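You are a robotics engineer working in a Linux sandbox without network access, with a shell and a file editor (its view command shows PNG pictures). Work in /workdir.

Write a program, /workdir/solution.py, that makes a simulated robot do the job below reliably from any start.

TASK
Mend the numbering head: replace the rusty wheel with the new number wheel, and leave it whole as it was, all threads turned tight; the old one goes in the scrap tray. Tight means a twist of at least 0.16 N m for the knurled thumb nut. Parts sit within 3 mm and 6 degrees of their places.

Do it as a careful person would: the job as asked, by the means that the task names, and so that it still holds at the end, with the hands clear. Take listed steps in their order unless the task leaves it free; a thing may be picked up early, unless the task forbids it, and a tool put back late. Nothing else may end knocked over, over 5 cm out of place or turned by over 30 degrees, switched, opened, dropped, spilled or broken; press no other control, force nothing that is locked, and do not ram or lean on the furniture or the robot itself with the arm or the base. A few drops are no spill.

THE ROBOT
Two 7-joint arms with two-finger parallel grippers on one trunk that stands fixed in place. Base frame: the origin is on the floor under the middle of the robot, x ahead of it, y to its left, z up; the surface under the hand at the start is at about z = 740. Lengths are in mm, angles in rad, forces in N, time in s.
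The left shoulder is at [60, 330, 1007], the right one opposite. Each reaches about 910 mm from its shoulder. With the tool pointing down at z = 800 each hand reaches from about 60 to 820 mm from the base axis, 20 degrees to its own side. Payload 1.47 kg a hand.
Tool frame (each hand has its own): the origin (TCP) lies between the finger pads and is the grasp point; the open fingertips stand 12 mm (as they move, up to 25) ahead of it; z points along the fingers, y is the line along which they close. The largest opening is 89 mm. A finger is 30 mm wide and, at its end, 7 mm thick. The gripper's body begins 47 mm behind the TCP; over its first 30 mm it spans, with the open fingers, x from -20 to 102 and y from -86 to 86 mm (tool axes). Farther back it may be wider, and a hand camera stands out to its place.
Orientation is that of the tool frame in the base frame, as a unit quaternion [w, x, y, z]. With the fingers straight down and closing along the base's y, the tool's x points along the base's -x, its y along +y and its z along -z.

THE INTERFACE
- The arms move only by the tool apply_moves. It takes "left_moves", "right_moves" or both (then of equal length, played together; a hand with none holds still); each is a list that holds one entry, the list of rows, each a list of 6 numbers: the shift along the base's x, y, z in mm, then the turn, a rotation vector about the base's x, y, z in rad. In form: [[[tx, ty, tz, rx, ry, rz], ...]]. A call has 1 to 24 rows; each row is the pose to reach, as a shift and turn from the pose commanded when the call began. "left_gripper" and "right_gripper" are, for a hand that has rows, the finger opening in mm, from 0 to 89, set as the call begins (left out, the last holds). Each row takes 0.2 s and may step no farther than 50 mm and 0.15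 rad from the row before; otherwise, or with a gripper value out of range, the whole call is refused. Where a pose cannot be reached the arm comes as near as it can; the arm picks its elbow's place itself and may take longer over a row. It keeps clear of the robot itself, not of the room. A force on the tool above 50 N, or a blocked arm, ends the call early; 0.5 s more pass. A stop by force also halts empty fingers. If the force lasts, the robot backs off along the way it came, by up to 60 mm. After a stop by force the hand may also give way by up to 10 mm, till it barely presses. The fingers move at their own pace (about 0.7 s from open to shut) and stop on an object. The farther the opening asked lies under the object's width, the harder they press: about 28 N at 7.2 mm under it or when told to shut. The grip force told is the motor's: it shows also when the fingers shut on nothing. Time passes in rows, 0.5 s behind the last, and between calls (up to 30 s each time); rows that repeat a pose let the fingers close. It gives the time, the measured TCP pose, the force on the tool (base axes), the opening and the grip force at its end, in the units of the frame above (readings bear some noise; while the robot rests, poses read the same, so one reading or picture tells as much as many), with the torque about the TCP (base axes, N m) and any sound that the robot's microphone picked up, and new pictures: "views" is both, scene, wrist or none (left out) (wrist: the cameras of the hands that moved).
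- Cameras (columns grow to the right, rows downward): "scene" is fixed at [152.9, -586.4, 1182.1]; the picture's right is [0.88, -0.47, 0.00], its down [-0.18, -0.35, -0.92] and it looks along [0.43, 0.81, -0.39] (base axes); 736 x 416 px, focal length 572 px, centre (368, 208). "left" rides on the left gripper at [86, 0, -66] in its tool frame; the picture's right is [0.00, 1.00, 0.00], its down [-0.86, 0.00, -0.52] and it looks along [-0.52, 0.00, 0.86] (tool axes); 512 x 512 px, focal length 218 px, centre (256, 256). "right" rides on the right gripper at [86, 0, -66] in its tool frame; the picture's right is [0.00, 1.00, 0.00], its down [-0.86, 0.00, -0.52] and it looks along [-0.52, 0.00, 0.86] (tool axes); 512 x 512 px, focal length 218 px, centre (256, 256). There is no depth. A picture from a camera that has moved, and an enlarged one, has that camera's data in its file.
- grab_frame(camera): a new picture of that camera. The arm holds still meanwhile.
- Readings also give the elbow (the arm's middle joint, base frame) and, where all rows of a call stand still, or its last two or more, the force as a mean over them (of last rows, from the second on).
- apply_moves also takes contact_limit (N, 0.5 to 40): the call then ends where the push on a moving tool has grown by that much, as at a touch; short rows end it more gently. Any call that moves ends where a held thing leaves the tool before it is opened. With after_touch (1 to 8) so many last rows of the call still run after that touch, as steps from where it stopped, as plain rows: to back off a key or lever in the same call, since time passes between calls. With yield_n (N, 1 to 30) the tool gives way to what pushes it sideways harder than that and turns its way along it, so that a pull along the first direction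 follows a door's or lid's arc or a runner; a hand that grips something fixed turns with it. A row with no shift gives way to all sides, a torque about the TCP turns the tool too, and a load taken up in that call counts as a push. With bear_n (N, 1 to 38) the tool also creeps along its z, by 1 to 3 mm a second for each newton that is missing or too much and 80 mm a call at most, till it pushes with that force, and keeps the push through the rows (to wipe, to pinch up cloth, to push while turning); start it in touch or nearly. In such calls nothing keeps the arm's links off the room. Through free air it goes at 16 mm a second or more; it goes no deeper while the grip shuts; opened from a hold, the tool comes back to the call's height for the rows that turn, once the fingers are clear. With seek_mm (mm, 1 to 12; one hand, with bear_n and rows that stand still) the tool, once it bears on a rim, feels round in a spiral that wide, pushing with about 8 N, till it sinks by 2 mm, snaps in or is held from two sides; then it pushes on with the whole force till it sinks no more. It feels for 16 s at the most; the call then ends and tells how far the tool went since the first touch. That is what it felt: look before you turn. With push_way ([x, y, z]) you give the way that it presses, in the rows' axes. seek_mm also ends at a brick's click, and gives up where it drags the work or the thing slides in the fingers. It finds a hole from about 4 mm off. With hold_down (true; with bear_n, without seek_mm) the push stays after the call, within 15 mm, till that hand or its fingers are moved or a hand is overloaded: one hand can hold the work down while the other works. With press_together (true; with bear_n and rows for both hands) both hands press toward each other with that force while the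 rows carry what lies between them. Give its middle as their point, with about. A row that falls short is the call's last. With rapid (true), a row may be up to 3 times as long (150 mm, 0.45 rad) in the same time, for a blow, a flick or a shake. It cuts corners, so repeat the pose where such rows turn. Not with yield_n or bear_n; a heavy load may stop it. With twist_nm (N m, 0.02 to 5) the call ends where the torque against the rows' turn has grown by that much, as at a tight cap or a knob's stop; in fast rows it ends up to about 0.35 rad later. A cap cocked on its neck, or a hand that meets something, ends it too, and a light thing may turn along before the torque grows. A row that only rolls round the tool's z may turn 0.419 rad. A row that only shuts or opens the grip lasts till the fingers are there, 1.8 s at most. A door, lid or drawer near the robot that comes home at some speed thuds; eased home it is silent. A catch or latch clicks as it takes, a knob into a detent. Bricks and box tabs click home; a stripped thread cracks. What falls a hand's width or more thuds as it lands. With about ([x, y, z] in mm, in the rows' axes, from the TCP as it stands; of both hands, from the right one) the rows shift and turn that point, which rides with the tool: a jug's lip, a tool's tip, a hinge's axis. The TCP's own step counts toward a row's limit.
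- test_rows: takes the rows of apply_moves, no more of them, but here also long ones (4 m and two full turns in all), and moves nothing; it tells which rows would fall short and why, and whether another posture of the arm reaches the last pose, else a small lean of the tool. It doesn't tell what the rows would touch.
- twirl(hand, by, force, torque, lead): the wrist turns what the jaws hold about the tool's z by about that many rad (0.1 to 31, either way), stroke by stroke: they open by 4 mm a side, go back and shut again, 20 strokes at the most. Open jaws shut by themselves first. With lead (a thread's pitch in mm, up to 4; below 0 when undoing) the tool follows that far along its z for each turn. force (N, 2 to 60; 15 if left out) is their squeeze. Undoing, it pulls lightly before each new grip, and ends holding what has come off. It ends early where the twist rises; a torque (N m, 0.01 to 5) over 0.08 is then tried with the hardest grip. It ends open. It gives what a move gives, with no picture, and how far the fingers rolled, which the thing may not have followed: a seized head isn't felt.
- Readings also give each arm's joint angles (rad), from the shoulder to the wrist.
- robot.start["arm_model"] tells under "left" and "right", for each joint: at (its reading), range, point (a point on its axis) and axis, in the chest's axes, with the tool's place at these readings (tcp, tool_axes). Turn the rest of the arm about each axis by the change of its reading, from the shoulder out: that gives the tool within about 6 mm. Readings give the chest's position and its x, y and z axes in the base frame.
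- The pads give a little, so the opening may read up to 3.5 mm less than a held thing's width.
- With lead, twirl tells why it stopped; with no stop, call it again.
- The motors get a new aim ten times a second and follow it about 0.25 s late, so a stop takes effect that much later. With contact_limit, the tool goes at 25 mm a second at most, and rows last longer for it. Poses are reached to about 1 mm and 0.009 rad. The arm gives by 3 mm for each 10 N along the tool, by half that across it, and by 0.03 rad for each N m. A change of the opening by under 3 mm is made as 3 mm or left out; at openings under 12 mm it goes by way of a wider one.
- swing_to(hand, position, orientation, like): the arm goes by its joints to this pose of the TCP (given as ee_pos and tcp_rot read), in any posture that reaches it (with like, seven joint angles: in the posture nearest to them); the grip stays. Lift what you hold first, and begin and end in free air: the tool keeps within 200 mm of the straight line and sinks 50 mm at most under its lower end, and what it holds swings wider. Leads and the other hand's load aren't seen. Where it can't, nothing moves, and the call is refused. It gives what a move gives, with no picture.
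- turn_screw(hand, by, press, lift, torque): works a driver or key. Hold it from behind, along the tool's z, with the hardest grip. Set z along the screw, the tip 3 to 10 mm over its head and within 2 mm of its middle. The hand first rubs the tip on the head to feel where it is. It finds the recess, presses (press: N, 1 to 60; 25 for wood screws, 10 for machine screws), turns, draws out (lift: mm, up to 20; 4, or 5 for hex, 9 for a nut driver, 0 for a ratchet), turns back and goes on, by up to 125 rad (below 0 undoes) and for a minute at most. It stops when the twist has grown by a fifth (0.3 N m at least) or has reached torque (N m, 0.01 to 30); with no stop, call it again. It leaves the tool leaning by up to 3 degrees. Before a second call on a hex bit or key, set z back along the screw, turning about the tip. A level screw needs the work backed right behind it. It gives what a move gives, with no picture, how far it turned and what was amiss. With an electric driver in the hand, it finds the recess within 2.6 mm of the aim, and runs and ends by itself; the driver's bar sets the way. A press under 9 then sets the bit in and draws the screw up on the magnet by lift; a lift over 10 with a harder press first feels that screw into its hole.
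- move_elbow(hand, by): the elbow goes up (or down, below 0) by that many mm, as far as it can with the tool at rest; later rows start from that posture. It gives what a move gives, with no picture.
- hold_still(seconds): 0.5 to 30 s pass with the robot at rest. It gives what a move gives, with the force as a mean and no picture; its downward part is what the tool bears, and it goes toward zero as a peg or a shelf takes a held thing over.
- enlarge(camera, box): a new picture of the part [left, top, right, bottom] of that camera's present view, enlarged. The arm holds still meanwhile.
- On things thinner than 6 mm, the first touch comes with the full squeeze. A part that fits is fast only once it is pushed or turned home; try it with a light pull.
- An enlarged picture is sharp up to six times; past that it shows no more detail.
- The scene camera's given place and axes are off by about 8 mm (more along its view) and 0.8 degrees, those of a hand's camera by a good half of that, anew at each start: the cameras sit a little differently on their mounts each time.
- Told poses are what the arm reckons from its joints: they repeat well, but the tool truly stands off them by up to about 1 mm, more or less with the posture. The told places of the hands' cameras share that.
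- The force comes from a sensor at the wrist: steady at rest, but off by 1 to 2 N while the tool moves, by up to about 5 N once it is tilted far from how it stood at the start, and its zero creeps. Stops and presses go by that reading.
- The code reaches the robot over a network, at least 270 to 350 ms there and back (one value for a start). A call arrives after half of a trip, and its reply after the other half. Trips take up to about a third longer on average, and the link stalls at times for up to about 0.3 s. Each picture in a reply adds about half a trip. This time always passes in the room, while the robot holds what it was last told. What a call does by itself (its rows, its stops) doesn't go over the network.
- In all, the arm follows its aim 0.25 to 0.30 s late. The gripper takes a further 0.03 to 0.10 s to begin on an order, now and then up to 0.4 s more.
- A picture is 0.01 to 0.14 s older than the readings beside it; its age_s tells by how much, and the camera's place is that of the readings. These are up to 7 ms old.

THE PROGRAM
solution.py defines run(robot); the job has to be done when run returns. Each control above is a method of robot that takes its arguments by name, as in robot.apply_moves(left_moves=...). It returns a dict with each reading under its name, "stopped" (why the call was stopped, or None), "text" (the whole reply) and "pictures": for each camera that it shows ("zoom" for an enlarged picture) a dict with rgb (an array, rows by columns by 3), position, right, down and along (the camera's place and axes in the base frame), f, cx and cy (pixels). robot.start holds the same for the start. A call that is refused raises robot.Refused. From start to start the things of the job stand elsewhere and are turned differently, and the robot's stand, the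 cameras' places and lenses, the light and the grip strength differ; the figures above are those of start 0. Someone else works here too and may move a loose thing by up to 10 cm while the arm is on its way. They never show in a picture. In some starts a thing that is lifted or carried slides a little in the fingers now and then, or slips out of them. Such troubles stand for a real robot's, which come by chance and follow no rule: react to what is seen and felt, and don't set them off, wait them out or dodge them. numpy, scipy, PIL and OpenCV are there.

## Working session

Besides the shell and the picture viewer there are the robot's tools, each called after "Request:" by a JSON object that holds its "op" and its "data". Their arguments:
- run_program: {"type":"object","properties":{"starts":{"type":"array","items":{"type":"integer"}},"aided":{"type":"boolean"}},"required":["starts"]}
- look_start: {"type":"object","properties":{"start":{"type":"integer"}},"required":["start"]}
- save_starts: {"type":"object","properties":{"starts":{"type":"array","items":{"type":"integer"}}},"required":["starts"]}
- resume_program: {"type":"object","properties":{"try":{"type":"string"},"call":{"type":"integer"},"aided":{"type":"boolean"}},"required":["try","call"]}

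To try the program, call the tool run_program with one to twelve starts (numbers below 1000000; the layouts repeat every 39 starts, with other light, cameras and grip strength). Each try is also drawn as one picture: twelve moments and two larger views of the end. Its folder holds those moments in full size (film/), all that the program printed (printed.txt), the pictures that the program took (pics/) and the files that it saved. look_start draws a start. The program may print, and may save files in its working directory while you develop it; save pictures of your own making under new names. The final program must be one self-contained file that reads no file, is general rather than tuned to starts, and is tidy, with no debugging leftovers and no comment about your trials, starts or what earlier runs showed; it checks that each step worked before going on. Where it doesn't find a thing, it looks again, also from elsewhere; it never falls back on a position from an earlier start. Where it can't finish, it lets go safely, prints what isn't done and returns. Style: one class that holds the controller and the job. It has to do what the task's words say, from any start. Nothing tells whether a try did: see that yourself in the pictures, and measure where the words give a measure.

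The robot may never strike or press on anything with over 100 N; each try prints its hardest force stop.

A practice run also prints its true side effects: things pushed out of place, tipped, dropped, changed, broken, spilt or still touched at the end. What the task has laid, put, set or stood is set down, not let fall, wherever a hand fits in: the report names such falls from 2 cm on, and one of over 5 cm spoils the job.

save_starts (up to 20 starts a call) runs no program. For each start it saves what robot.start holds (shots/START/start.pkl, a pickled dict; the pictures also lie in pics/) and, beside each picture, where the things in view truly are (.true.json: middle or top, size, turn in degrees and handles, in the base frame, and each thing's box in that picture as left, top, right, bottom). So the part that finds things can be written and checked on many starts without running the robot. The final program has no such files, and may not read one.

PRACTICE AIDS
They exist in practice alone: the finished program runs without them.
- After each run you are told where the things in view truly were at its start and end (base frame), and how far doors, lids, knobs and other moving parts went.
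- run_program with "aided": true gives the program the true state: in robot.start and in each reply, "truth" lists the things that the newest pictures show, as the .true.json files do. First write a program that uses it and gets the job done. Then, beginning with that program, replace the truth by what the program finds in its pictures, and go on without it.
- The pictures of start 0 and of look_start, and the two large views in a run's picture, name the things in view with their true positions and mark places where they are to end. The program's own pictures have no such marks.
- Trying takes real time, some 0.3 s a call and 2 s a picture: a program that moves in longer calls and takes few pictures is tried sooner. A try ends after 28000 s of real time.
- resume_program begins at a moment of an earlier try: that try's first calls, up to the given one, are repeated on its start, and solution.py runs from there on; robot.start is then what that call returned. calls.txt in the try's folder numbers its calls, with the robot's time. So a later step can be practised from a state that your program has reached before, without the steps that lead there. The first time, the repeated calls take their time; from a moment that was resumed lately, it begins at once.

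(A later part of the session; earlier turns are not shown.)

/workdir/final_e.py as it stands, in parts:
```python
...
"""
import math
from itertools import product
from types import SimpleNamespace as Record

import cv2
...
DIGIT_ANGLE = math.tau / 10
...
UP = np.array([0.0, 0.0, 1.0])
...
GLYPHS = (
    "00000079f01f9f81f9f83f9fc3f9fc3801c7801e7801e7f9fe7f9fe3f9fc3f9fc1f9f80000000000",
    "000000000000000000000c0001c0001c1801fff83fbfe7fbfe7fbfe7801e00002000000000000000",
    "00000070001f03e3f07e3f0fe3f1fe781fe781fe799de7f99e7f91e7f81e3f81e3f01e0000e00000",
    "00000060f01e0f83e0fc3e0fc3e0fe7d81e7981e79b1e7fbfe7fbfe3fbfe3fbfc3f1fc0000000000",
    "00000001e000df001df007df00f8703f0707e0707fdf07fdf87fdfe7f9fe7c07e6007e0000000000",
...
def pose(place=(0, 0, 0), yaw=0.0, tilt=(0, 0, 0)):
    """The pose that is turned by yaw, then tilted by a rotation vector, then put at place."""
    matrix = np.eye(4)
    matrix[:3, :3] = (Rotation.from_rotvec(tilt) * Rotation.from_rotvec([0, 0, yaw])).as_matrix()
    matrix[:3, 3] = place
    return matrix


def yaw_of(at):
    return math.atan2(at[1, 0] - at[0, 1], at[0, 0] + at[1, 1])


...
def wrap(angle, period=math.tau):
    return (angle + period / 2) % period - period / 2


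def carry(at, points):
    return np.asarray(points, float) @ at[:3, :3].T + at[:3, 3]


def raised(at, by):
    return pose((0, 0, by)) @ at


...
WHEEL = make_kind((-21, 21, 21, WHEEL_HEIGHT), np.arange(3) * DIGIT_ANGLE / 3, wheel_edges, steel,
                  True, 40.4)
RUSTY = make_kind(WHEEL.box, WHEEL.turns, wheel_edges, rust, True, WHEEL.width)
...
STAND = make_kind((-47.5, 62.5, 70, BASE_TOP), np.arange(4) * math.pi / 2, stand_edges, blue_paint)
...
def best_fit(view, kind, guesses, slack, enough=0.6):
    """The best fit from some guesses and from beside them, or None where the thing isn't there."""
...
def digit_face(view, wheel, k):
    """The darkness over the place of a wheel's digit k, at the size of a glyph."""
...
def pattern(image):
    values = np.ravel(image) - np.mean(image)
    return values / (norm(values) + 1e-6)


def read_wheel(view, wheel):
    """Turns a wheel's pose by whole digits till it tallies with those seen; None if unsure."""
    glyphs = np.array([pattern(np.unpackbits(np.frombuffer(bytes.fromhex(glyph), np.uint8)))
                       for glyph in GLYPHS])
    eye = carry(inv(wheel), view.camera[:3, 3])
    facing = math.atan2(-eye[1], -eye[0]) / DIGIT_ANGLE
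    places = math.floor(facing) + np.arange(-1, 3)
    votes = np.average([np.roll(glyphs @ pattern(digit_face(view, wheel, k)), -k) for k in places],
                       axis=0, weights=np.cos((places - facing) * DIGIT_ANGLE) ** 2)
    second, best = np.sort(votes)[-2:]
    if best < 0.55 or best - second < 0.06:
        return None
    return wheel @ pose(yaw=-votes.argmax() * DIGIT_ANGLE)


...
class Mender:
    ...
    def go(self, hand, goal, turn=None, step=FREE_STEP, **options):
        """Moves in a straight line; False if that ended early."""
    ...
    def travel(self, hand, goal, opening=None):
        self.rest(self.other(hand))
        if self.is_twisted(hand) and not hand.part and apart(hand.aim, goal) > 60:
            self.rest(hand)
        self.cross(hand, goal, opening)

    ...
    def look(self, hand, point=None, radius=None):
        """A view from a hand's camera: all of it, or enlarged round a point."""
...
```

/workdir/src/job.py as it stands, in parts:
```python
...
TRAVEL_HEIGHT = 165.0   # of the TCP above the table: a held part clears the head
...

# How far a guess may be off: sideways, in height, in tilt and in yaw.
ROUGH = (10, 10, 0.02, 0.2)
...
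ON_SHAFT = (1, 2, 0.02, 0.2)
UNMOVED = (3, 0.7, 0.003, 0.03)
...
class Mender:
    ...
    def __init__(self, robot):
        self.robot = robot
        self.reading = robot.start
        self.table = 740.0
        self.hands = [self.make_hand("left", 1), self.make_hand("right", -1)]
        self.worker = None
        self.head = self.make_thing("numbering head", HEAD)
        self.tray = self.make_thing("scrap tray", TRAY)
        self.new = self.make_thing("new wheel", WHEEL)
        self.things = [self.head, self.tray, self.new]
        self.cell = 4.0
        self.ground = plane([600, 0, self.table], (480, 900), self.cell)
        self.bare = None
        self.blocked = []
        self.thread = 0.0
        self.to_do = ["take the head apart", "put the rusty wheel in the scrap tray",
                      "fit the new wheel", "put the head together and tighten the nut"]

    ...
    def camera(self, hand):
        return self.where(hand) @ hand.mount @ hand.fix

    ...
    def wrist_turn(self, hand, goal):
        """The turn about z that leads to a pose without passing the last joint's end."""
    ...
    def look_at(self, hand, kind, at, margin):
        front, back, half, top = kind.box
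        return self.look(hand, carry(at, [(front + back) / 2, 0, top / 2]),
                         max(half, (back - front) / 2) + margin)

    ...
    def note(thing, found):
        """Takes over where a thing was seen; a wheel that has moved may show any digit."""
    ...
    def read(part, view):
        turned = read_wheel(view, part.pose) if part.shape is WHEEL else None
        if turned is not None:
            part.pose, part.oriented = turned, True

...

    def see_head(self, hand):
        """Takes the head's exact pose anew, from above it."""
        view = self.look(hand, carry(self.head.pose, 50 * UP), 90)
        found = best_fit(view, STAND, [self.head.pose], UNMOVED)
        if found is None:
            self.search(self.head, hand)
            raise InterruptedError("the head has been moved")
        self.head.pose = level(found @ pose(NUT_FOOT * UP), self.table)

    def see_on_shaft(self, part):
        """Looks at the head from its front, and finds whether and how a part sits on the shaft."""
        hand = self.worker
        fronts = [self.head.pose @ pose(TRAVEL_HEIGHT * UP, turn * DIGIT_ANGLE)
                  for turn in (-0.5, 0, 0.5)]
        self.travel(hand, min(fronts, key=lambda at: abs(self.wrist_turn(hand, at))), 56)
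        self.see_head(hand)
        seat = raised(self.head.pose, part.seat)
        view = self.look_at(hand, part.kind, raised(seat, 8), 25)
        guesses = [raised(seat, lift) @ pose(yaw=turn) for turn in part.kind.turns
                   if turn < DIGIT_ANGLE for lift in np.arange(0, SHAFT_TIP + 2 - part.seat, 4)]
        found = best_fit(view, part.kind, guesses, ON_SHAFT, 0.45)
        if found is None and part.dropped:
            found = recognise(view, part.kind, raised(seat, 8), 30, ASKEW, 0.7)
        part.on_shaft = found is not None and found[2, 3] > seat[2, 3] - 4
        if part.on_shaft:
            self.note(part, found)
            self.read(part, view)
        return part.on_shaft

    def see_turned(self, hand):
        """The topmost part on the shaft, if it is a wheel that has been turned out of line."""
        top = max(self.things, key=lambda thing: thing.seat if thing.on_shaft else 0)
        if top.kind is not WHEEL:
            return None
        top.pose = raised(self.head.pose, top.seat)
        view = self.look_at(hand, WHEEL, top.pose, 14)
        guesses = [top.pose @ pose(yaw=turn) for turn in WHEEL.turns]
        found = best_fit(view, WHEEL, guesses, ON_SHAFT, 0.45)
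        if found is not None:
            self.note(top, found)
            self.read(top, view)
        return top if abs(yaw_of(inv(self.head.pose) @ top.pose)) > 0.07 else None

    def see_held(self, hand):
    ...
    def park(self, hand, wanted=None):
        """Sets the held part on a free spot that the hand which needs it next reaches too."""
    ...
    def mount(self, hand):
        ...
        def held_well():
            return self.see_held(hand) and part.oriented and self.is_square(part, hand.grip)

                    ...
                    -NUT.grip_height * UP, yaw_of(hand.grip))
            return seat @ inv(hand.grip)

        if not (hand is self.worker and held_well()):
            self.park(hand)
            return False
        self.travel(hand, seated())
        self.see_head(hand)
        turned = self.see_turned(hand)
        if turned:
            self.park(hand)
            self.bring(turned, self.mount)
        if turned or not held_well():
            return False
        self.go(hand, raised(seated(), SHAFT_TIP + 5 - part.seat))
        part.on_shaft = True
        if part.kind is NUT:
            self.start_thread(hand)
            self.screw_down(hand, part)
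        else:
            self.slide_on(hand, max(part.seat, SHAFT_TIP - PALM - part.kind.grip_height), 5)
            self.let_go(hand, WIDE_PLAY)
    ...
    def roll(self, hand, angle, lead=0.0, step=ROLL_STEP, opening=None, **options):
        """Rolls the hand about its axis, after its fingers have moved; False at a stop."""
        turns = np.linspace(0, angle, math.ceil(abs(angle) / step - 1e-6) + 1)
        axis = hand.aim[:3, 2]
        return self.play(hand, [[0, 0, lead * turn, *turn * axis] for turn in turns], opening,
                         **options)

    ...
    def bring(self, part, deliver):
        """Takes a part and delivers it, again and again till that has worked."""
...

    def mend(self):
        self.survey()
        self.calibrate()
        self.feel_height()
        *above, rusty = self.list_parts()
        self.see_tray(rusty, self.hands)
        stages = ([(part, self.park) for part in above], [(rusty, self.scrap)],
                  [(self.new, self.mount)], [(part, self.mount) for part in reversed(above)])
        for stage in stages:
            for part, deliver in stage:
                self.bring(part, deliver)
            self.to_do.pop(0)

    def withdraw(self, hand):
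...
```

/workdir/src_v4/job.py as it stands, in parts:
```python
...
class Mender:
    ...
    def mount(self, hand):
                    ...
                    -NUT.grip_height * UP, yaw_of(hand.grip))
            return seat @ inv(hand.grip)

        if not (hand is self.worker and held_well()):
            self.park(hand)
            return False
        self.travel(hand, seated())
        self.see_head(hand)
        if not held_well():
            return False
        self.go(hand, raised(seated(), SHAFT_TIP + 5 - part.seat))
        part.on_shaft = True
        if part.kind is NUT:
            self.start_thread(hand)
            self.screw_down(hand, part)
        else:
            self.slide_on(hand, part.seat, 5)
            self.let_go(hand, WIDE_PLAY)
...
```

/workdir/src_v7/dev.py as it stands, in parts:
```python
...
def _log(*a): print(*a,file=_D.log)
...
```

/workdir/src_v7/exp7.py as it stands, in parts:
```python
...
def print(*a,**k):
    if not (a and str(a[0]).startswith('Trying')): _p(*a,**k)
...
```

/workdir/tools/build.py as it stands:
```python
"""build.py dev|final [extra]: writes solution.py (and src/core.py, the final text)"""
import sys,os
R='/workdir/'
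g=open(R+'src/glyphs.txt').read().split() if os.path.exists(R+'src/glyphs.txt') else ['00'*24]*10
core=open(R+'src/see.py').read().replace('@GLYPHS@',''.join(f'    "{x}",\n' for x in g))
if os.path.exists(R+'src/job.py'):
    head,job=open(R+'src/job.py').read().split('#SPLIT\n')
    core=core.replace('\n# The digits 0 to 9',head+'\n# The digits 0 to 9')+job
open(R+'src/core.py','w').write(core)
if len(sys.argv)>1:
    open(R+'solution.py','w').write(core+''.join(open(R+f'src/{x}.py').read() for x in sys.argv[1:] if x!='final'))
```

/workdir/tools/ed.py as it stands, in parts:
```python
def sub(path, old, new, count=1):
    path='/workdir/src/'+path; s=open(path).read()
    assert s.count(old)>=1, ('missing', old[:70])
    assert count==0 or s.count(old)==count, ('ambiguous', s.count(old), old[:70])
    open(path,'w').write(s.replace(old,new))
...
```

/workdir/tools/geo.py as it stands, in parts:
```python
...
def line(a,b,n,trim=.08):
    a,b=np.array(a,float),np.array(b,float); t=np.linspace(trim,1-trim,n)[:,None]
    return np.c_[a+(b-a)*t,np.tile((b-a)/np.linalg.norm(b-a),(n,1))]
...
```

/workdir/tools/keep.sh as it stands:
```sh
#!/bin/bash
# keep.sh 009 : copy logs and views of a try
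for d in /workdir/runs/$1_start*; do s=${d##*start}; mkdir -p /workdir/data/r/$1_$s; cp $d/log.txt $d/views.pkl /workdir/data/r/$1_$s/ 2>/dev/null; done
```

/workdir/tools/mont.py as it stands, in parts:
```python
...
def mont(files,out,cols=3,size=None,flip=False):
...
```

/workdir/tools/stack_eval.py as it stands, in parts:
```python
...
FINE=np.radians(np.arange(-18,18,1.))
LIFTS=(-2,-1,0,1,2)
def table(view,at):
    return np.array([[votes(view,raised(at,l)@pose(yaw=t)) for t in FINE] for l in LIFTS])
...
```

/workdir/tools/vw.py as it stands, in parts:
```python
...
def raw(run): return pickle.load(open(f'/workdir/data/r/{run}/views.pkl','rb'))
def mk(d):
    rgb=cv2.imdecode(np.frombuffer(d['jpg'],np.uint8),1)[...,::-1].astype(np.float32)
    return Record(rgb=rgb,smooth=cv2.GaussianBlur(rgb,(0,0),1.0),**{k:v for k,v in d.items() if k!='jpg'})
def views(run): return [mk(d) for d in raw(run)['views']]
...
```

```bash
cd /workdir && cat > src/exp10.py <<'E'

class Exp(Dev):
    """front views of the stack"""
    def see_tray(s,*a):
        h=s.worker
        for back,z in ((60,165),(120,165),(120,125),(80,125),(80,100)):
            at=s.head.pose@pose((-back,0,z))
            if z==165: s.travel(h,at,89)
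            else: s.go(h,at)
            v=s.look(h,carry(s.head.pose,(-10,0,60)),50); _D.views[v.n]['front']=(back,z,s.head.pose)
        raise RuntimeError('x')
Dev=Exp
E
python3 tools/build.py dev exp10
```

```text
(no output)
```

Request:
{"op": "run_program", "data": {"starts": [1,2,3,5,29,37]}}

```text
start 1: the program ran to its end; ended at 84 s after 45 calls; force stops 0; side effects: none; picture: runs/053_start1/film.png
truly, at the start (base frame, mm): numbering head stand middle [594.0, -23.0, 796.0], turned -75.0 degrees; number wheel middle [587.0, -25.0, 778.0], turned -75.0 degrees; number wheel middle [587.0, -25.0, 790.0], turned -75.0 degrees; number wheel middle [587.0, -25.0, 802.0], turned -75.0 degrees; new number wheel middle [546.0, -281.0, 746.0], turned -21.0 degrees; number wheel middle [587.0, -25.0, 826.0], turned -75.0 degrees; end plate middle [601.0, -21.0, 836.0], turned -75.0 degrees; knurled thumb nut middle [587.0, -25.0, 849.0], turned -75.0 degrees; rusty wheel middle [587.0, -25.0, 814.0], turned -75.0 degrees; scrap top [737.0, 205.0, 744.0], turned -102.0 degrees; scrap tray middle [737.0, 205.0, 751.0], turned -102.0 degrees
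truly, at the end (base frame, mm): numbering head stand middle [594.0, -23.0, 796.0], turned -75.0 degrees; number wheel middle [587.0, -25.0, 778.0], turned -75.0 degrees; number wheel middle [587.0, -25.0, 790.0], turned -75.0 degrees; number wheel middle [587.0, -25.0, 802.0], turned -75.0 degrees; new number wheel middle [546.0, -281.0, 746.0], turned -21.0 degrees; number wheel middle [587.0, -25.0, 826.0], turned -75.0 degrees; end plate middle [601.0, -21.0, 836.0], turned -75.0 degrees; knurled thumb nut middle [587.0, -25.0, 849.0], turned -75.0 degrees; rusty wheel middle [587.0, -25.0, 814.0], turned -75.0 degrees; scrap top [737.0, 205.0, 744.0], turned -102.0 degrees
Stopped: x. Not done: take the head apart; put the rusty wheel in the scrap tray; fit the new wheel; put the head together and tighten the nut.

start 2: the program ran to its end; ended at 84 s after 45 calls; force stops 0; side effects: none; picture: runs/053_start2/film.png
truly, at the start (base frame, mm): numbering head stand middle [650.0, -163.0, 796.0], turned -132.0 degrees; number wheel middle [644.0, -158.0, 778.0], turned -132.0 degrees; number wheel middle [644.0, -158.0, 790.0], turned -132.0 degrees; number wheel middle [644.0, -158.0, 802.0], turned -132.0 degrees; new number wheel middle [642.0, -334.0, 746.0], turned 40.0 degrees; number wheel middle [644.0, -158.0, 826.0], turned -132.0 degrees; end plate middle [655.0, -168.0, 836.0], turned -132.0 degrees; knurled thumb nut middle [644.0, -158.0, 849.0], turned -132.0 degrees; rusty wheel middle [644.0, -158.0, 814.0], turned -132.0 degrees; scrap top [627.0, 41.0, 744.0], turned -80.0 degrees; scrap tray middle [627.0, 41.0, 751.0], turned -80.0 degrees
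truly, at the end (base frame, mm): numbering head stand middle [650.0, -163.0, 796.0], turned -132.0 degrees; number wheel middle [644.0, -158.0, 778.0], turned -132.0 degrees; number wheel middle [644.0, -158.0, 790.0], turned -132.0 degrees; number wheel middle [644.0, -158.0, 802.0], turned -132.0 degrees; new number wheel middle [642.0, -334.0, 746.0], turned 40.0 degrees; number wheel middle [644.0, -158.0, 826.0], turned -132.0 degrees; end plate middle [655.0, -168.0, 836.0], turned -132.0 degrees; knurled thumb nut middle [644.0, -158.0, 849.0], turned -132.0 degrees; rusty wheel middle [644.0, -158.0, 814.0], turned -132.0 degrees; scrap top [627.0, 41.0, 744.0], turned -80.0 degrees
Stopped: x. Not done: take the head apart; put the rusty wheel in the scrap tray; fit the new wheel; put the head together and tighten the nut.

start 3: the program ran to its end; ended at 85 s after 45 calls; force stops 0; side effects: none; picture: runs/053_start3/film.png
truly, at the start (base frame, mm): numbering head stand middle [574.0, -139.0, 796.0], turned -124.0 degrees; number wheel middle [567.0, -135.0, 778.0], turned -124.0 degrees; number wheel middle [567.0, -135.0, 790.0], turned -124.0 degrees; number wheel middle [567.0, -135.0, 802.0], turned -124.0 degrees; new number wheel middle [618.0, -388.0, 746.0], turned -147.0 degrees; number wheel middle [567.0, -135.0, 826.0], turned -124.0 degrees; end plate middle [580.0, -143.0, 836.0], turned -124.0 degrees; knurled thumb nut middle [567.0, -135.0, 849.0], turned -124.0 degrees; rusty wheel middle [567.0, -135.0, 814.0], turned -124.0 degrees; scrap top [635.0, 99.0, 744.0], turned -76.0 degrees; scrap tray middle [635.0, 99.0, 751.0], turned -76.0 degrees
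truly, at the end (base frame, mm): numbering head stand middle [574.0, -139.0, 796.0], turned -124.0 degrees; number wheel middle [567.0, -135.0, 778.0], turned -124.0 degrees; number wheel middle [567.0, -135.0, 790.0], turned -124.0 degrees; number wheel middle [567.0, -135.0, 802.0], turned -124.0 degrees; new number wheel middle [618.0, -388.0, 746.0], turned -147.0 degrees; number wheel middle [567.0, -135.0, 826.0], turned -124.0 degrees; end plate middle [580.0, -143.0, 836.0], turned -124.0 degrees; knurled thumb nut middle [567.0, -135.0, 849.0], turned -124.0 degrees; rusty wheel middle [567.0, -135.0, 814.0], turned -124.0 degrees; scrap top [635.0, 99.0, 744.0], turned -76.0 degrees
Stopped: x. Not done: take the head apart; put the rusty wheel in the scrap tray; fit the new wheel; put the head together and tighten the nut.

start 5: the program ran to its end; ended at 63 s after 42 calls; force stops 0; side effects: none; picture: runs/053_start5/film.png
truly, at the start (base frame, mm): numbering head stand middle [641.0, -214.0, 796.0], turned -90.0 degrees; number wheel middle [633.0, -214.0, 778.0], turned -90.0 degrees; number wheel middle [633.0, -214.0, 790.0], turned -90.0 degrees; number wheel middle [633.0, -214.0, 802.0], turned -90.0 degrees; new number wheel middle [575.0, 86.0, 746.0], turned -134.0 degrees; number wheel middle [633.0, -214.0, 826.0], turned -90.0 degrees; end plate middle [648.0, -214.0, 836.0], turned -90.0 degrees; knurled thumb nut middle [633.0, -214.0, 849.0], turned -90.0 degrees; rusty wheel middle [633.0, -214.0, 814.0], turned -90.0 degrees; scrap top [668.0, 238.0, 744.0], turned -99.0 degrees; scrap tray middle [668.0, 238.0, 751.0], turned -99.0 degrees
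truly, at the end (base frame, mm): numbering head stand middle [641.0, -214.0, 796.0], turned -90.0 degrees; number wheel middle [633.0, -214.0, 778.0], turned -90.0 degrees; number wheel middle [633.0, -214.0, 790.0], turned -90.0 degrees; number wheel middle [633.0, -214.0, 802.0], turned -90.0 degrees; new number wheel middle [575.0, 86.0, 746.0], turned -134.0 degrees; number wheel middle [633.0, -214.0, 826.0], turned -90.0 degrees; end plate middle [648.0, -214.0, 836.0], turned -90.0 degrees; knurled thumb nut middle [633.0, -214.0, 849.0], turned -90.0 degrees; rusty wheel middle [633.0, -214.0, 814.0], turned -90.0 degrees; scrap top [668.0, 238.0, 744.0], turned -99.0 degrees
Stopped: x. Not done: take the head apart; put the rusty wheel in the scrap tray; fit the new wheel; put the head together and tighten the nut.

start 29: the program ran to its end; ended at 57 s after 39 calls; force stops 0; side effects: none; picture: runs/053_start29/film.png
truly, at the start (base frame, mm): numbering head stand middle [448.0, -16.0, 796.0], turned -80.0 degrees; number wheel middle [440.0, -17.0, 778.0], turned -80.0 degrees; number wheel middle [440.0, -17.0, 790.0], turned -80.0 degrees; number wheel middle [440.0, -17.0, 802.0], turned -80.0 degrees; new number wheel middle [688.0, -202.0, 746.0], turned -7.0 degrees; number wheel middle [440.0, -17.0, 826.0], turned -80.0 degrees; end plate middle [455.0, -14.0, 836.0], turned -80.0 degrees; knurled thumb nut middle [440.0, -17.0, 849.0], turned -80.0 degrees; rusty wheel middle [440.0, -17.0, 814.0], turned -80.0 degrees; scrap top [607.0, 245.0, 744.0], turned -86.0 degrees; scrap tray middle [607.0, 245.0, 751.0], turned -86.0 degrees
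truly, at the end (base frame, mm): numbering head stand middle [448.0, -16.0, 796.0], turned -80.0 degrees; number wheel middle [440.0, -17.0, 778.0], turned -80.0 degrees; number wheel middle [440.0, -17.0, 790.0], turned -80.0 degrees; number wheel middle [440.0, -17.0, 802.0], turned -80.0 degrees; new number wheel middle [688.0, -202.0, 746.0], turned -7.0 degrees; number wheel middle [440.0, -17.0, 826.0], turned -80.0 degrees; end plate middle [455.0, -14.0, 836.0], turned -80.0 degrees; knurled thumb nut middle [440.0, -17.0, 849.0], turned -80.0 degrees; rusty wheel middle [440.0, -17.0, 814.0], turned -80.0 degrees; scrap top [607.0, 245.0, 744.0], turned -86.0 degrees; scrap tray middle [607.0, 245.0, 751.0], turned -86.0 degrees
Stopped: x. Not done: take the head apart; put the rusty wheel in the scrap tray; fit the new wheel; put the head together and tighten the nut.

start 37: the program ran to its end; ended at 89 s after 47 calls; force stops 0; side effects: none; picture: runs/053_start37/film.png
truly, at the start (base frame, mm): numbering head stand middle [682.0, -310.0, 796.0], turned 178.0 degrees; number wheel middle [682.0, -302.0, 778.0], turned 178.0 degrees; number wheel middle [682.0, -302.0, 790.0], turned 178.0 degrees; number wheel middle [682.0, -302.0, 802.0], turned 178.0 degrees; new number wheel middle [714.0, -484.0, 746.0], turned -131.0 degrees; number wheel middle [682.0, -302.0, 826.0], turned 178.0 degrees; end plate middle [681.0, -317.0, 836.0], turned 178.0 degrees; knurled thumb nut middle [682.0, -302.0, 849.0], turned 178.0 degrees; rusty wheel middle [682.0, -302.0, 814.0], turned 178.0 degrees; scrap top [740.0, -61.0, 744.0], turned -104.0 degrees; scrap tray middle [740.0, -61.0, 751.0], turned -104.0 degrees
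truly, at the end (base frame, mm): numbering head stand middle [682.0, -310.0, 796.0], turned 178.0 degrees; number wheel middle [682.0, -302.0, 778.0], turned 178.0 degrees; number wheel middle [682.0, -302.0, 790.0], turned 178.0 degrees; number wheel middle [682.0, -302.0, 802.0], turned 178.0 degrees; new number wheel middle [714.0, -484.0, 746.0], turned -131.0 degrees; number wheel middle [682.0, -302.0, 826.0], turned 178.0 degrees; end plate middle [681.0, -317.0, 836.0], turned 178.0 degrees; knurled thumb nut middle [682.0, -302.0, 849.0], turned 178.0 degrees; rusty wheel middle [682.0, -302.0, 814.0], turned 178.0 degrees; scrap top [740.0, -61.0, 744.0], turned -104.0 degrees
Stopped: x. Not done: take the head apart; put the rusty wheel in the scrap tray; fit the new wheel; put the head together and tighten the nut.
```

```bash
cd /workdir && bash tools/keep.sh 053; cp final_e.py solution.py; cd tools && cat > front_eval.py <<'E'
from stack_eval import *
ims=[]
for run in sorted(p.split('/')[-1] for p in glob.glob('/workdir/data/r/053_*')):
    for i,d in enumerate(raw(run)['views']):
        if 'front' not in d: continue
        v=mk(d); back,z,H=d['front']; print(f'\n{run} {back},{z}:',end='')
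        if run in('053_1','053_3','053_5'): ims.append(np.clip(v.rgb,0,255).astype(np.uint8))
        for k in (0,1,2,4):
            T=table(v,raised(H,32+12*k))
            A=T[2]; f,dd=np.unravel_index(A.argmax(),A.shape); yaw=math.degrees(wrap(FINE[f]-dd*DIGIT_ANGLE))
            Y=np.degrees(wrap(FINE[:,None]-np.arange(10)*DIGIT_ANGLE))
            other=A[abs(wrap(Y-yaw,360))>6].max()
            print(f" | {yaw:.0f} q{A.max():.2f}/{other:.2f} l{LIFTS[T.max(axis=(1,2)).argmax()]}",end='')
mont(ims,'/workdir/view/front.png',5,264)
E
python3 front_eval.py
```

```text
053_1 60,165: | 1 q0.68/0.52 l0 | 1 q0.73/0.52 l0 | 1 q0.77/0.53 l0 | 1 q0.76/0.54 l0
053_1 120,165: | 1 q0.61/0.49 l-1 | 1 q0.68/0.54 l0 | 1 q0.71/0.56 l0 | 1 q0.71/0.55 l0
053_1 120,125: | 1 q0.68/0.52 l0 | 1 q0.77/0.58 l0 | 1 q0.75/0.57 l0 | 1 q0.74/0.56 l0
053_1 80,125: | 0 q0.64/0.49 l0 | 0 q0.74/0.56 l0 | 0 q0.74/0.56 l0 | 0 q0.75/0.56 l0
053_1 80,100: | 0 q0.77/0.56 l0 | 0 q0.82/0.60 l0 | 0 q0.83/0.60 l0 | 0 q0.79/0.59 l0
053_2 60,165: | 1 q0.63/0.50 l0 | 1 q0.66/0.50 l0 | 1 q0.71/0.56 l0 | 1 q0.74/0.55 l0
053_2 120,165: | 2 q0.71/0.56 l0 | 1 q0.75/0.59 l0 | 1 q0.78/0.60 l0 | 1 q0.80/0.57 l0
053_2 120,125: | 2 q0.77/0.58 l0 | 2 q0.80/0.59 l0 | 1 q0.82/0.60 l0 | 1 q0.83/0.59 l0
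053_2 80,125: | 1 q0.73/0.56 l0 | 1 q0.77/0.59 l0 | 1 q0.79/0.60 l0 | 1 q0.79/0.57 l0
053_2 80,100: | 1 q0.82/0.59 l0 | 1 q0.86/0.61 l0 | 1 q0.87/0.60 l0 | 1 q0.87/0.62 l0
053_29 60,165: | 1 q0.58/0.47 l-1 | 1 q0.66/0.51 l0 | 1 q0.72/0.56 l0 | 1 q0.76/0.54 l0
053_29 120,165: | 2 q0.60/0.51 l0 | 2 q0.68/0.56 l0 | 2 q0.71/0.58 l0 | 2 q0.71/0.55 l0
053_29 120,125: | 2 q0.57/0.48 l-1 | 2 q0.63/0.54 l0 | 2 q0.65/0.53 l0 | 2 q0.68/0.54 l0
053_29 80,125: | 2 q0.58/0.50 l-1 | 2 q0.67/0.54 l0 | 2 q0.70/0.56 l0 | 2 q0.74/0.57 l0
053_29 80,100: | 2 q0.65/0.54 l0 | 2 q0.75/0.59 l0 | 2 q0.76/0.59 l0 | 2 q0.76/0.57 l0
053_3 60,165: | -73 q0.22/0.19 l-1 | -1 q0.32/0.31 l-1 | -1 q0.37/0.34 l-1 | -1 q0.47/0.38 l-1
053_3 120,165: | -1 q0.56/0.40 l-1 | -2 q0.62/0.44 l0 | -2 q0.64/0.44 l0 | -2 q0.64/0.46 l0
053_3 120,125: | -1 q0.55/0.42 l-1 | -1 q0.65/0.49 l0 | -1 q0.66/0.49 l0 | -1 q0.67/0.49 l0
053_3 80,125: | -1 q0.51/0.40 l-1 | -1 q0.64/0.46 l0 | -1 q0.67/0.47 l0 | -1 q0.69/0.50 l0
053_3 80,100: | -1 q0.33/0.33 l-1 | -1 q0.44/0.40 l-1 | -1 q0.48/0.41 l-1 | -1 q0.50/0.42 l-1
053_37 60,165: | 1 q0.75/0.55 l0 | 1 q0.75/0.53 l0 | 1 q0.77/0.55 l0 | 1 q0.77/0.54 l0
053_37 120,165: | 3 q0.59/0.46 l0 | 3 q0.55/0.42 l0 | 3 q0.59/0.43 l0 | 3 q0.62/0.45 l0
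053_37 120,125: | 3 q0.69/0.53 l0 | 3 q0.68/0.52 l0 | 3 q0.70/0.52 l0 | 3 q0.73/0.52 l0
053_37 80,125: | 2 q0.72/0.52 l0 | 2 q0.71/0.50 l0 | 2 q0.73/0.52 l0 | 2 q0.76/0.55 l0
053_37 80,100: | 1 q0.79/0.58 l0 | 1 q0.81/0.59 l0 | 1 q0.83/0.59 l0 | 1 q0.83/0.60 l0
053_5 60,165: | 0 q0.53/0.40 l-1 | 0 q0.63/0.47 l0 | 0 q0.67/0.50 l0 | 0 q0.69/0.50 l0
053_5 120,165: | -2 q0.74/0.54 l0 | -2 q0.73/0.55 l0 | -2 q0.75/0.58 l0 | -2 q0.76/0.60 l0
053_5 120,125: | -1 q0.77/0.53 l0 | -1 q0.81/0.60 l0 | -1 q0.82/0.64 l0 | -1 q0.80/0.64 l0
053_5 80,125: | -1 q0.58/0.42 l-1 | -1 q0.68/0.49 l0 | -1 q0.71/0.51 l0 | -1 q0.74/0.56 l0
053_5 80,100: | 0 q0.73/0.53 l0 | 0 q0.82/0.60 l0 | 0 q0.84/0.61 l0 | 0 q0.84/0.64 l0
```

View /workdir/view/front.png

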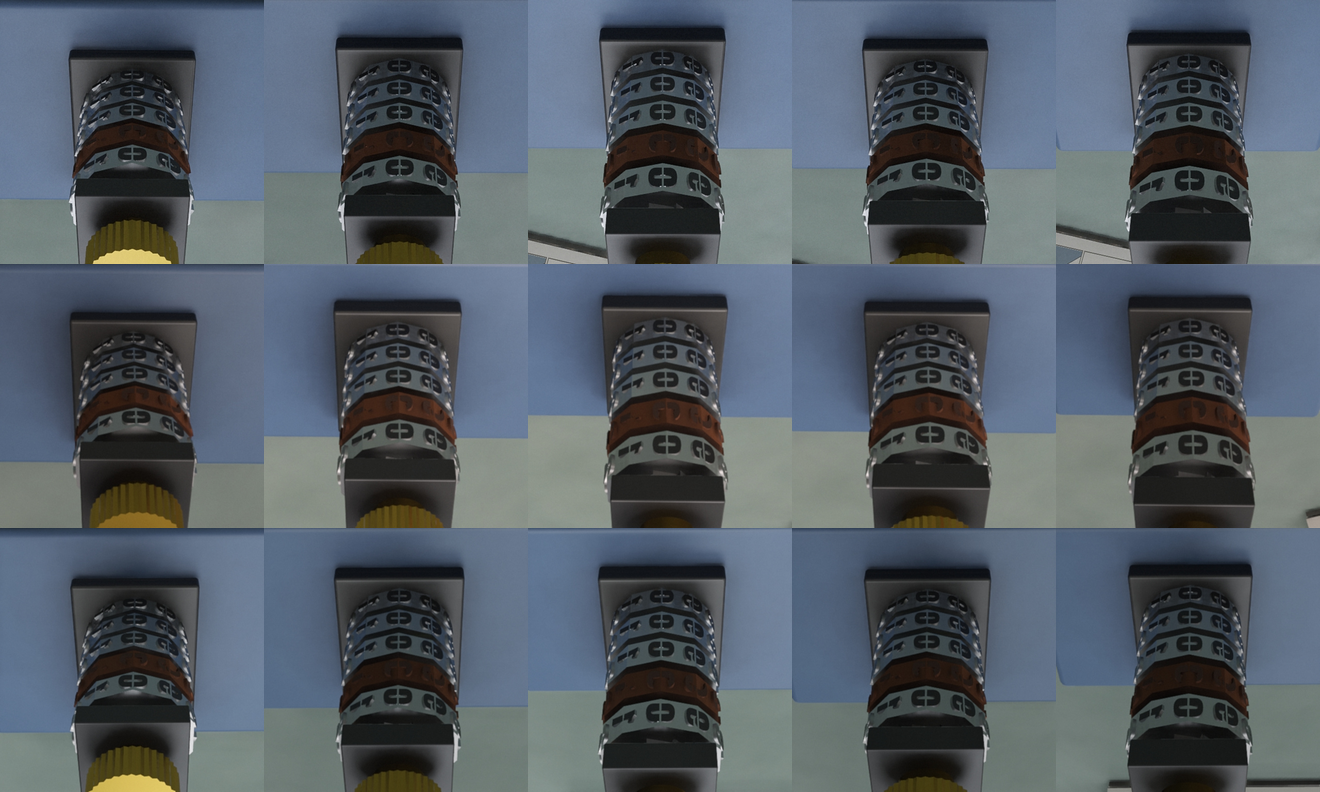

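```bash
cd /workdir && cat tools/ed.py && python3 - <<'E'
import sys; sys.path.insert(0,'tools')
from ed import sub
sub('see.py','''import math
from itertools import product
''','''import math
from contextlib import suppress
from itertools import product
''')
sub('see.py','''def read_wheel(view, wheel):
    """Turns a wheel's pose by whole digits till it tallies with those seen; None if unsure."""
    glyphs = np.array([pattern(np.unpackbits(np.frombuffer(bytes.fromhex(glyph), np.uint8)))
                       for glyph in GLYPHS])
    eye = carry(inv(wheel), view.camera[:3, 3])
    facing = math.atan2(-eye[1], -eye[0]) / DIGIT_ANGLE
    places = math.floor(facing) + np.arange(-1, 3)
    votes = np.average([np.roll(glyphs @ pattern(digit_face(view, wheel, k)), -k) for k in places],
                       axis=0, weights=np.cos((places - facing) * DIGIT_ANGLE) ** 2)
    second, best = np.sort(votes)[-2:]
    if best < 0.55 or best - second < 0.06:
        return None
    return wheel @ pose(yaw=-votes.argmax() * DIGIT_ANGLE)
''','''def digit_votes(view, wheel):
    """How well a wheel's rim tallies with its pose, turned back by none to nine digits."""
    glyphs = np.array([pattern(np.unpackbits(np.frombuffer(bytes.fromhex(glyph), np.uint8)))
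                       for glyph in GLYPHS])
    eye = carry(inv(wheel), view.camera[:3, 3])
    facing = math.atan2(-eye[1], -eye[0]) / DIGIT_ANGLE
    places = math.floor(facing) + np.arange(-1, 3)
    return np.average([np.roll(glyphs @ pattern(digit_face(view, wheel, k)), -k) for k in places],
                      axis=0, weights=np.cos((places - facing) * DIGIT_ANGLE) ** 2)


def read_wheel(view, wheel):
    """Turns a wheel's pose by whole digits till it tallies with those seen; None if unsure."""
    votes = digit_votes(view, wheel)
    second, best = np.sort(votes)[-2:]
    if best < 0.55 or best - second < 0.06:
        return None
    return wheel @ pose(yaw=-votes.argmax() * DIGIT_ANGLE)


def read_rim(view, seat):
    """By how much a wheel within the stack is turned, from its digits alone; None if unsure."""
    guesses = [seat @ pose(lift * UP, k * DIGIT_ANGLE / 48)
               for lift, k in product((-1.2, -0.6, 0, 0.6), range(48))]
    found = read_wheel(view, max(guesses, key=lambda at: digit_votes(view, at).max()))
    return None if found is None else yaw_of(inv(seat) @ found)
''')
sub('job.py','''    def see_on_shaft(self, part):
        """Looks at the head from its front, and finds whether and how a part sits on the shaft."""
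        hand = self.worker
        fronts = [self.head.pose @ pose(TRAVEL_HEIGHT * UP, turn * DIGIT_ANGLE)
                  for turn in (-0.5, 0, 0.5)]
        self.travel(hand, min(fronts, key=lambda at: abs(self.wrist_turn(hand, at))), 56)
''','''    def fronts(self, hand, back=0.0):
        """The poses, the nearest first, from which a hand's camera looks at the head's front."""
        return sorted((self.head.pose @ pose(yaw=turn * DIGIT_ANGLE)
                       @ pose((-back, 0, TRAVEL_HEIGHT)) for turn in (-0.5, 0, 0.5)),
                      key=lambda at: abs(self.wrist_turn(hand, at)))

    def see_on_shaft(self, part):
        """Looks at the head from its front, and finds whether and how a part sits on the shaft."""
        hand = self.worker
        self.travel(hand, self.fronts(hand)[0], 56)
''')
sub('job.py','''    def see_turned(self, hand):
        """The topmost part on the shaft, if it is a wheel that has been turned out of line."""
        top = max(self.things, key=lambda thing: thing.seat if thing.on_shaft else 0)
        if top.kind is not WHEEL:
            return None
        top.pose = raised(self.head.pose, top.seat)
        view = self.look_at(hand, WHEEL, top.pose, 14)
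        guesses = [top.pose @ pose(yaw=turn) for turn in WHEEL.turns]
        found = best_fit(view, WHEEL, guesses, ON_SHAFT, 0.45)
        if found is not None:
            self.note(top, found)
            self.read(top, view)
        return top if abs(yaw_of(inv(self.head.pose) @ top.pose)) > 0.07 else None
''','''    def see_turned(self):
        """Reads the digits of all wheels in the head; gives the lowest that is out of line."""
        hand = self.worker
        doubtful = [thing for thing in self.things if thing.kind is WHEEL and thing.on_shaft]
        for front in self.fronts(hand, 120):
            with suppress(InterruptedError):
                self.travel(hand, front, 89)
            head = self.fit_head(hand)
            if head is None:
                continue
            view = self.look(hand, carry(head, (-10, 0, 60)), 50)
            turns = [(wheel, read_rim(view, raised(head, wheel.seat))) for wheel in doubtful]
            for wheel, turn in turns:
                if turn is not None:
                    wheel.pose = self.head.pose @ pose(wheel.seat * UP, turn)
            doubtful = [wheel for wheel, turn in turns if turn is None or abs(turn) > IN_LINE]
            if not doubtful:
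                break
        turned = [wheel for wheel in doubtful
                  if abs(yaw_of(inv(self.head.pose) @ wheel.pose)) > IN_LINE]
        return min(turned, key=lambda wheel: wheel.seat, default=None)
''')
sub('job.py','''    def see_head(self, hand):
        """Takes the head's exact pose anew, from above it."""
        view = self.look(hand, carry(self.head.pose, 50 * UP), 90)
        found = best_fit(view, STAND, [self.head.pose], UNMOVED)
''','''    def fit_head(self, hand):
        view = self.look(hand, carry(self.head.pose, 50 * UP), 90)
        return best_fit(view, STAND, [self.head.pose], UNMOVED)

    def see_head(self, hand):
        """Takes the head's exact pose anew, from above it."""
        found = self.fit_head(hand)
''')
sub('job.py','''        turned = self.see_turned(hand)
        if turned:
            self.park(hand)
            self.bring(turned, self.mount)
        if turned or not held_well():
''','''        if not held_well():
''')
sub('job.py','''    def mend(self):
''','''    def build_up(self):
        """Mounts the parts from the bottom up, and goes back down to a wheel that gets turned."""
        parts = sorted((thing for thing in self.things if thing.seat and thing.kind is not RUSTY),
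                       key=lambda part: part.seat)
        for mounts_left in reversed(range(4 * len(parts))):
            turned = self.see_turned()
            due = [part for part in parts if not part.on_shaft]
            if turned and mounts_left >= len(parts):
                print(f"Setback: a {turned.name} has been turned out of line.")
                for part in reversed(parts):
                    if part.on_shaft and part.seat > turned.seat:
                        self.bring(part, self.park)
                due = [turned]
            if not due:
                break
            self.bring(due[0], self.mount)
        if turned:
            raise RuntimeError("the wheels don't stay in line")

    def mend(self):
''')
sub('job.py','''        stages = ([(part, self.park) for part in above], [(rusty, self.scrap)],
                  [(self.new, self.mount)], [(part, self.mount) for part in reversed(above)])
        for stage in stages:
            for part, deliver in stage:
                self.bring(part, deliver)
            self.to_do.pop(0)
''','''        for part in above:
            self.bring(part, self.park)
        self.to_do.pop(0)
        self.bring(rusty, self.scrap)
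        self.to_do.pop(0)
        self.build_up()
''')
sub('job.py','''                      "fit the new wheel", "put the head together and tighten the nut"]''','''                      "put the head together with the new wheel, all in line and the nut tight"]''')
sub('job.py','''# How far a guess may be off''','''# How far a wheel's 0 may be turned away from the head's front.
IN_LINE = 0.07

# How far a guess may be off''')
E
cat > src/exp11.py <<'E'

_rim0=read_rim
def read_rim(view,seat):
    t0=_time.process_time(); r=_rim0(view,seat)
    q=max(digit_votes(view,seat@pose(l*UP,r or 0))[0] for l in(-1.2,-.6,0,.6))
    _D.rims.append('-' if r is None else '%.1f'%math.degrees(r)); _D.qs.append(q); _log('    RIM',_D.rims[-1],'q%.2f'%q,'%.2fs'%(_time.process_time()-t0)); return r
_D.qs=[]
class Exp(Dev):
    def see_turned(s):
        _D.rims=[]; r=super().see_turned(); print(' '.join(_D.rims),end=' | '); return r
    def build_up(s):
        super().build_up(); print('qmin %.2f'%min(_D.qs))
Dev=Exp
E
python3 tools/build.py final && python3 tools/lint.py; python3 tools/build.py dev exp11
```

```text
def sub(path, old, new, count=1):
    path='/workdir/src/'+path; s=open(path).read()
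    assert s.count(old)>=1, ('missing', old[:70])
    assert count==0 or s.count(old)==count, ('ambiguous', s.count(old), old[:70])
    open(path,'w').write(s.replace(old,new))
def between(path, start, end, new):
    path='/workdir/src/'+path; s=open(path).read()
    assert s.count(start)==1, ('start', s.count(start), start)
    a=s.index(start); b=s.index(end,a+1)
    open(path,'w').write(s[:a]+new+s[b:])
unused method __init__
unused fn run
wheel_edges unused {'eye'}
nut_edges unused {'eye'}
undefined []
```

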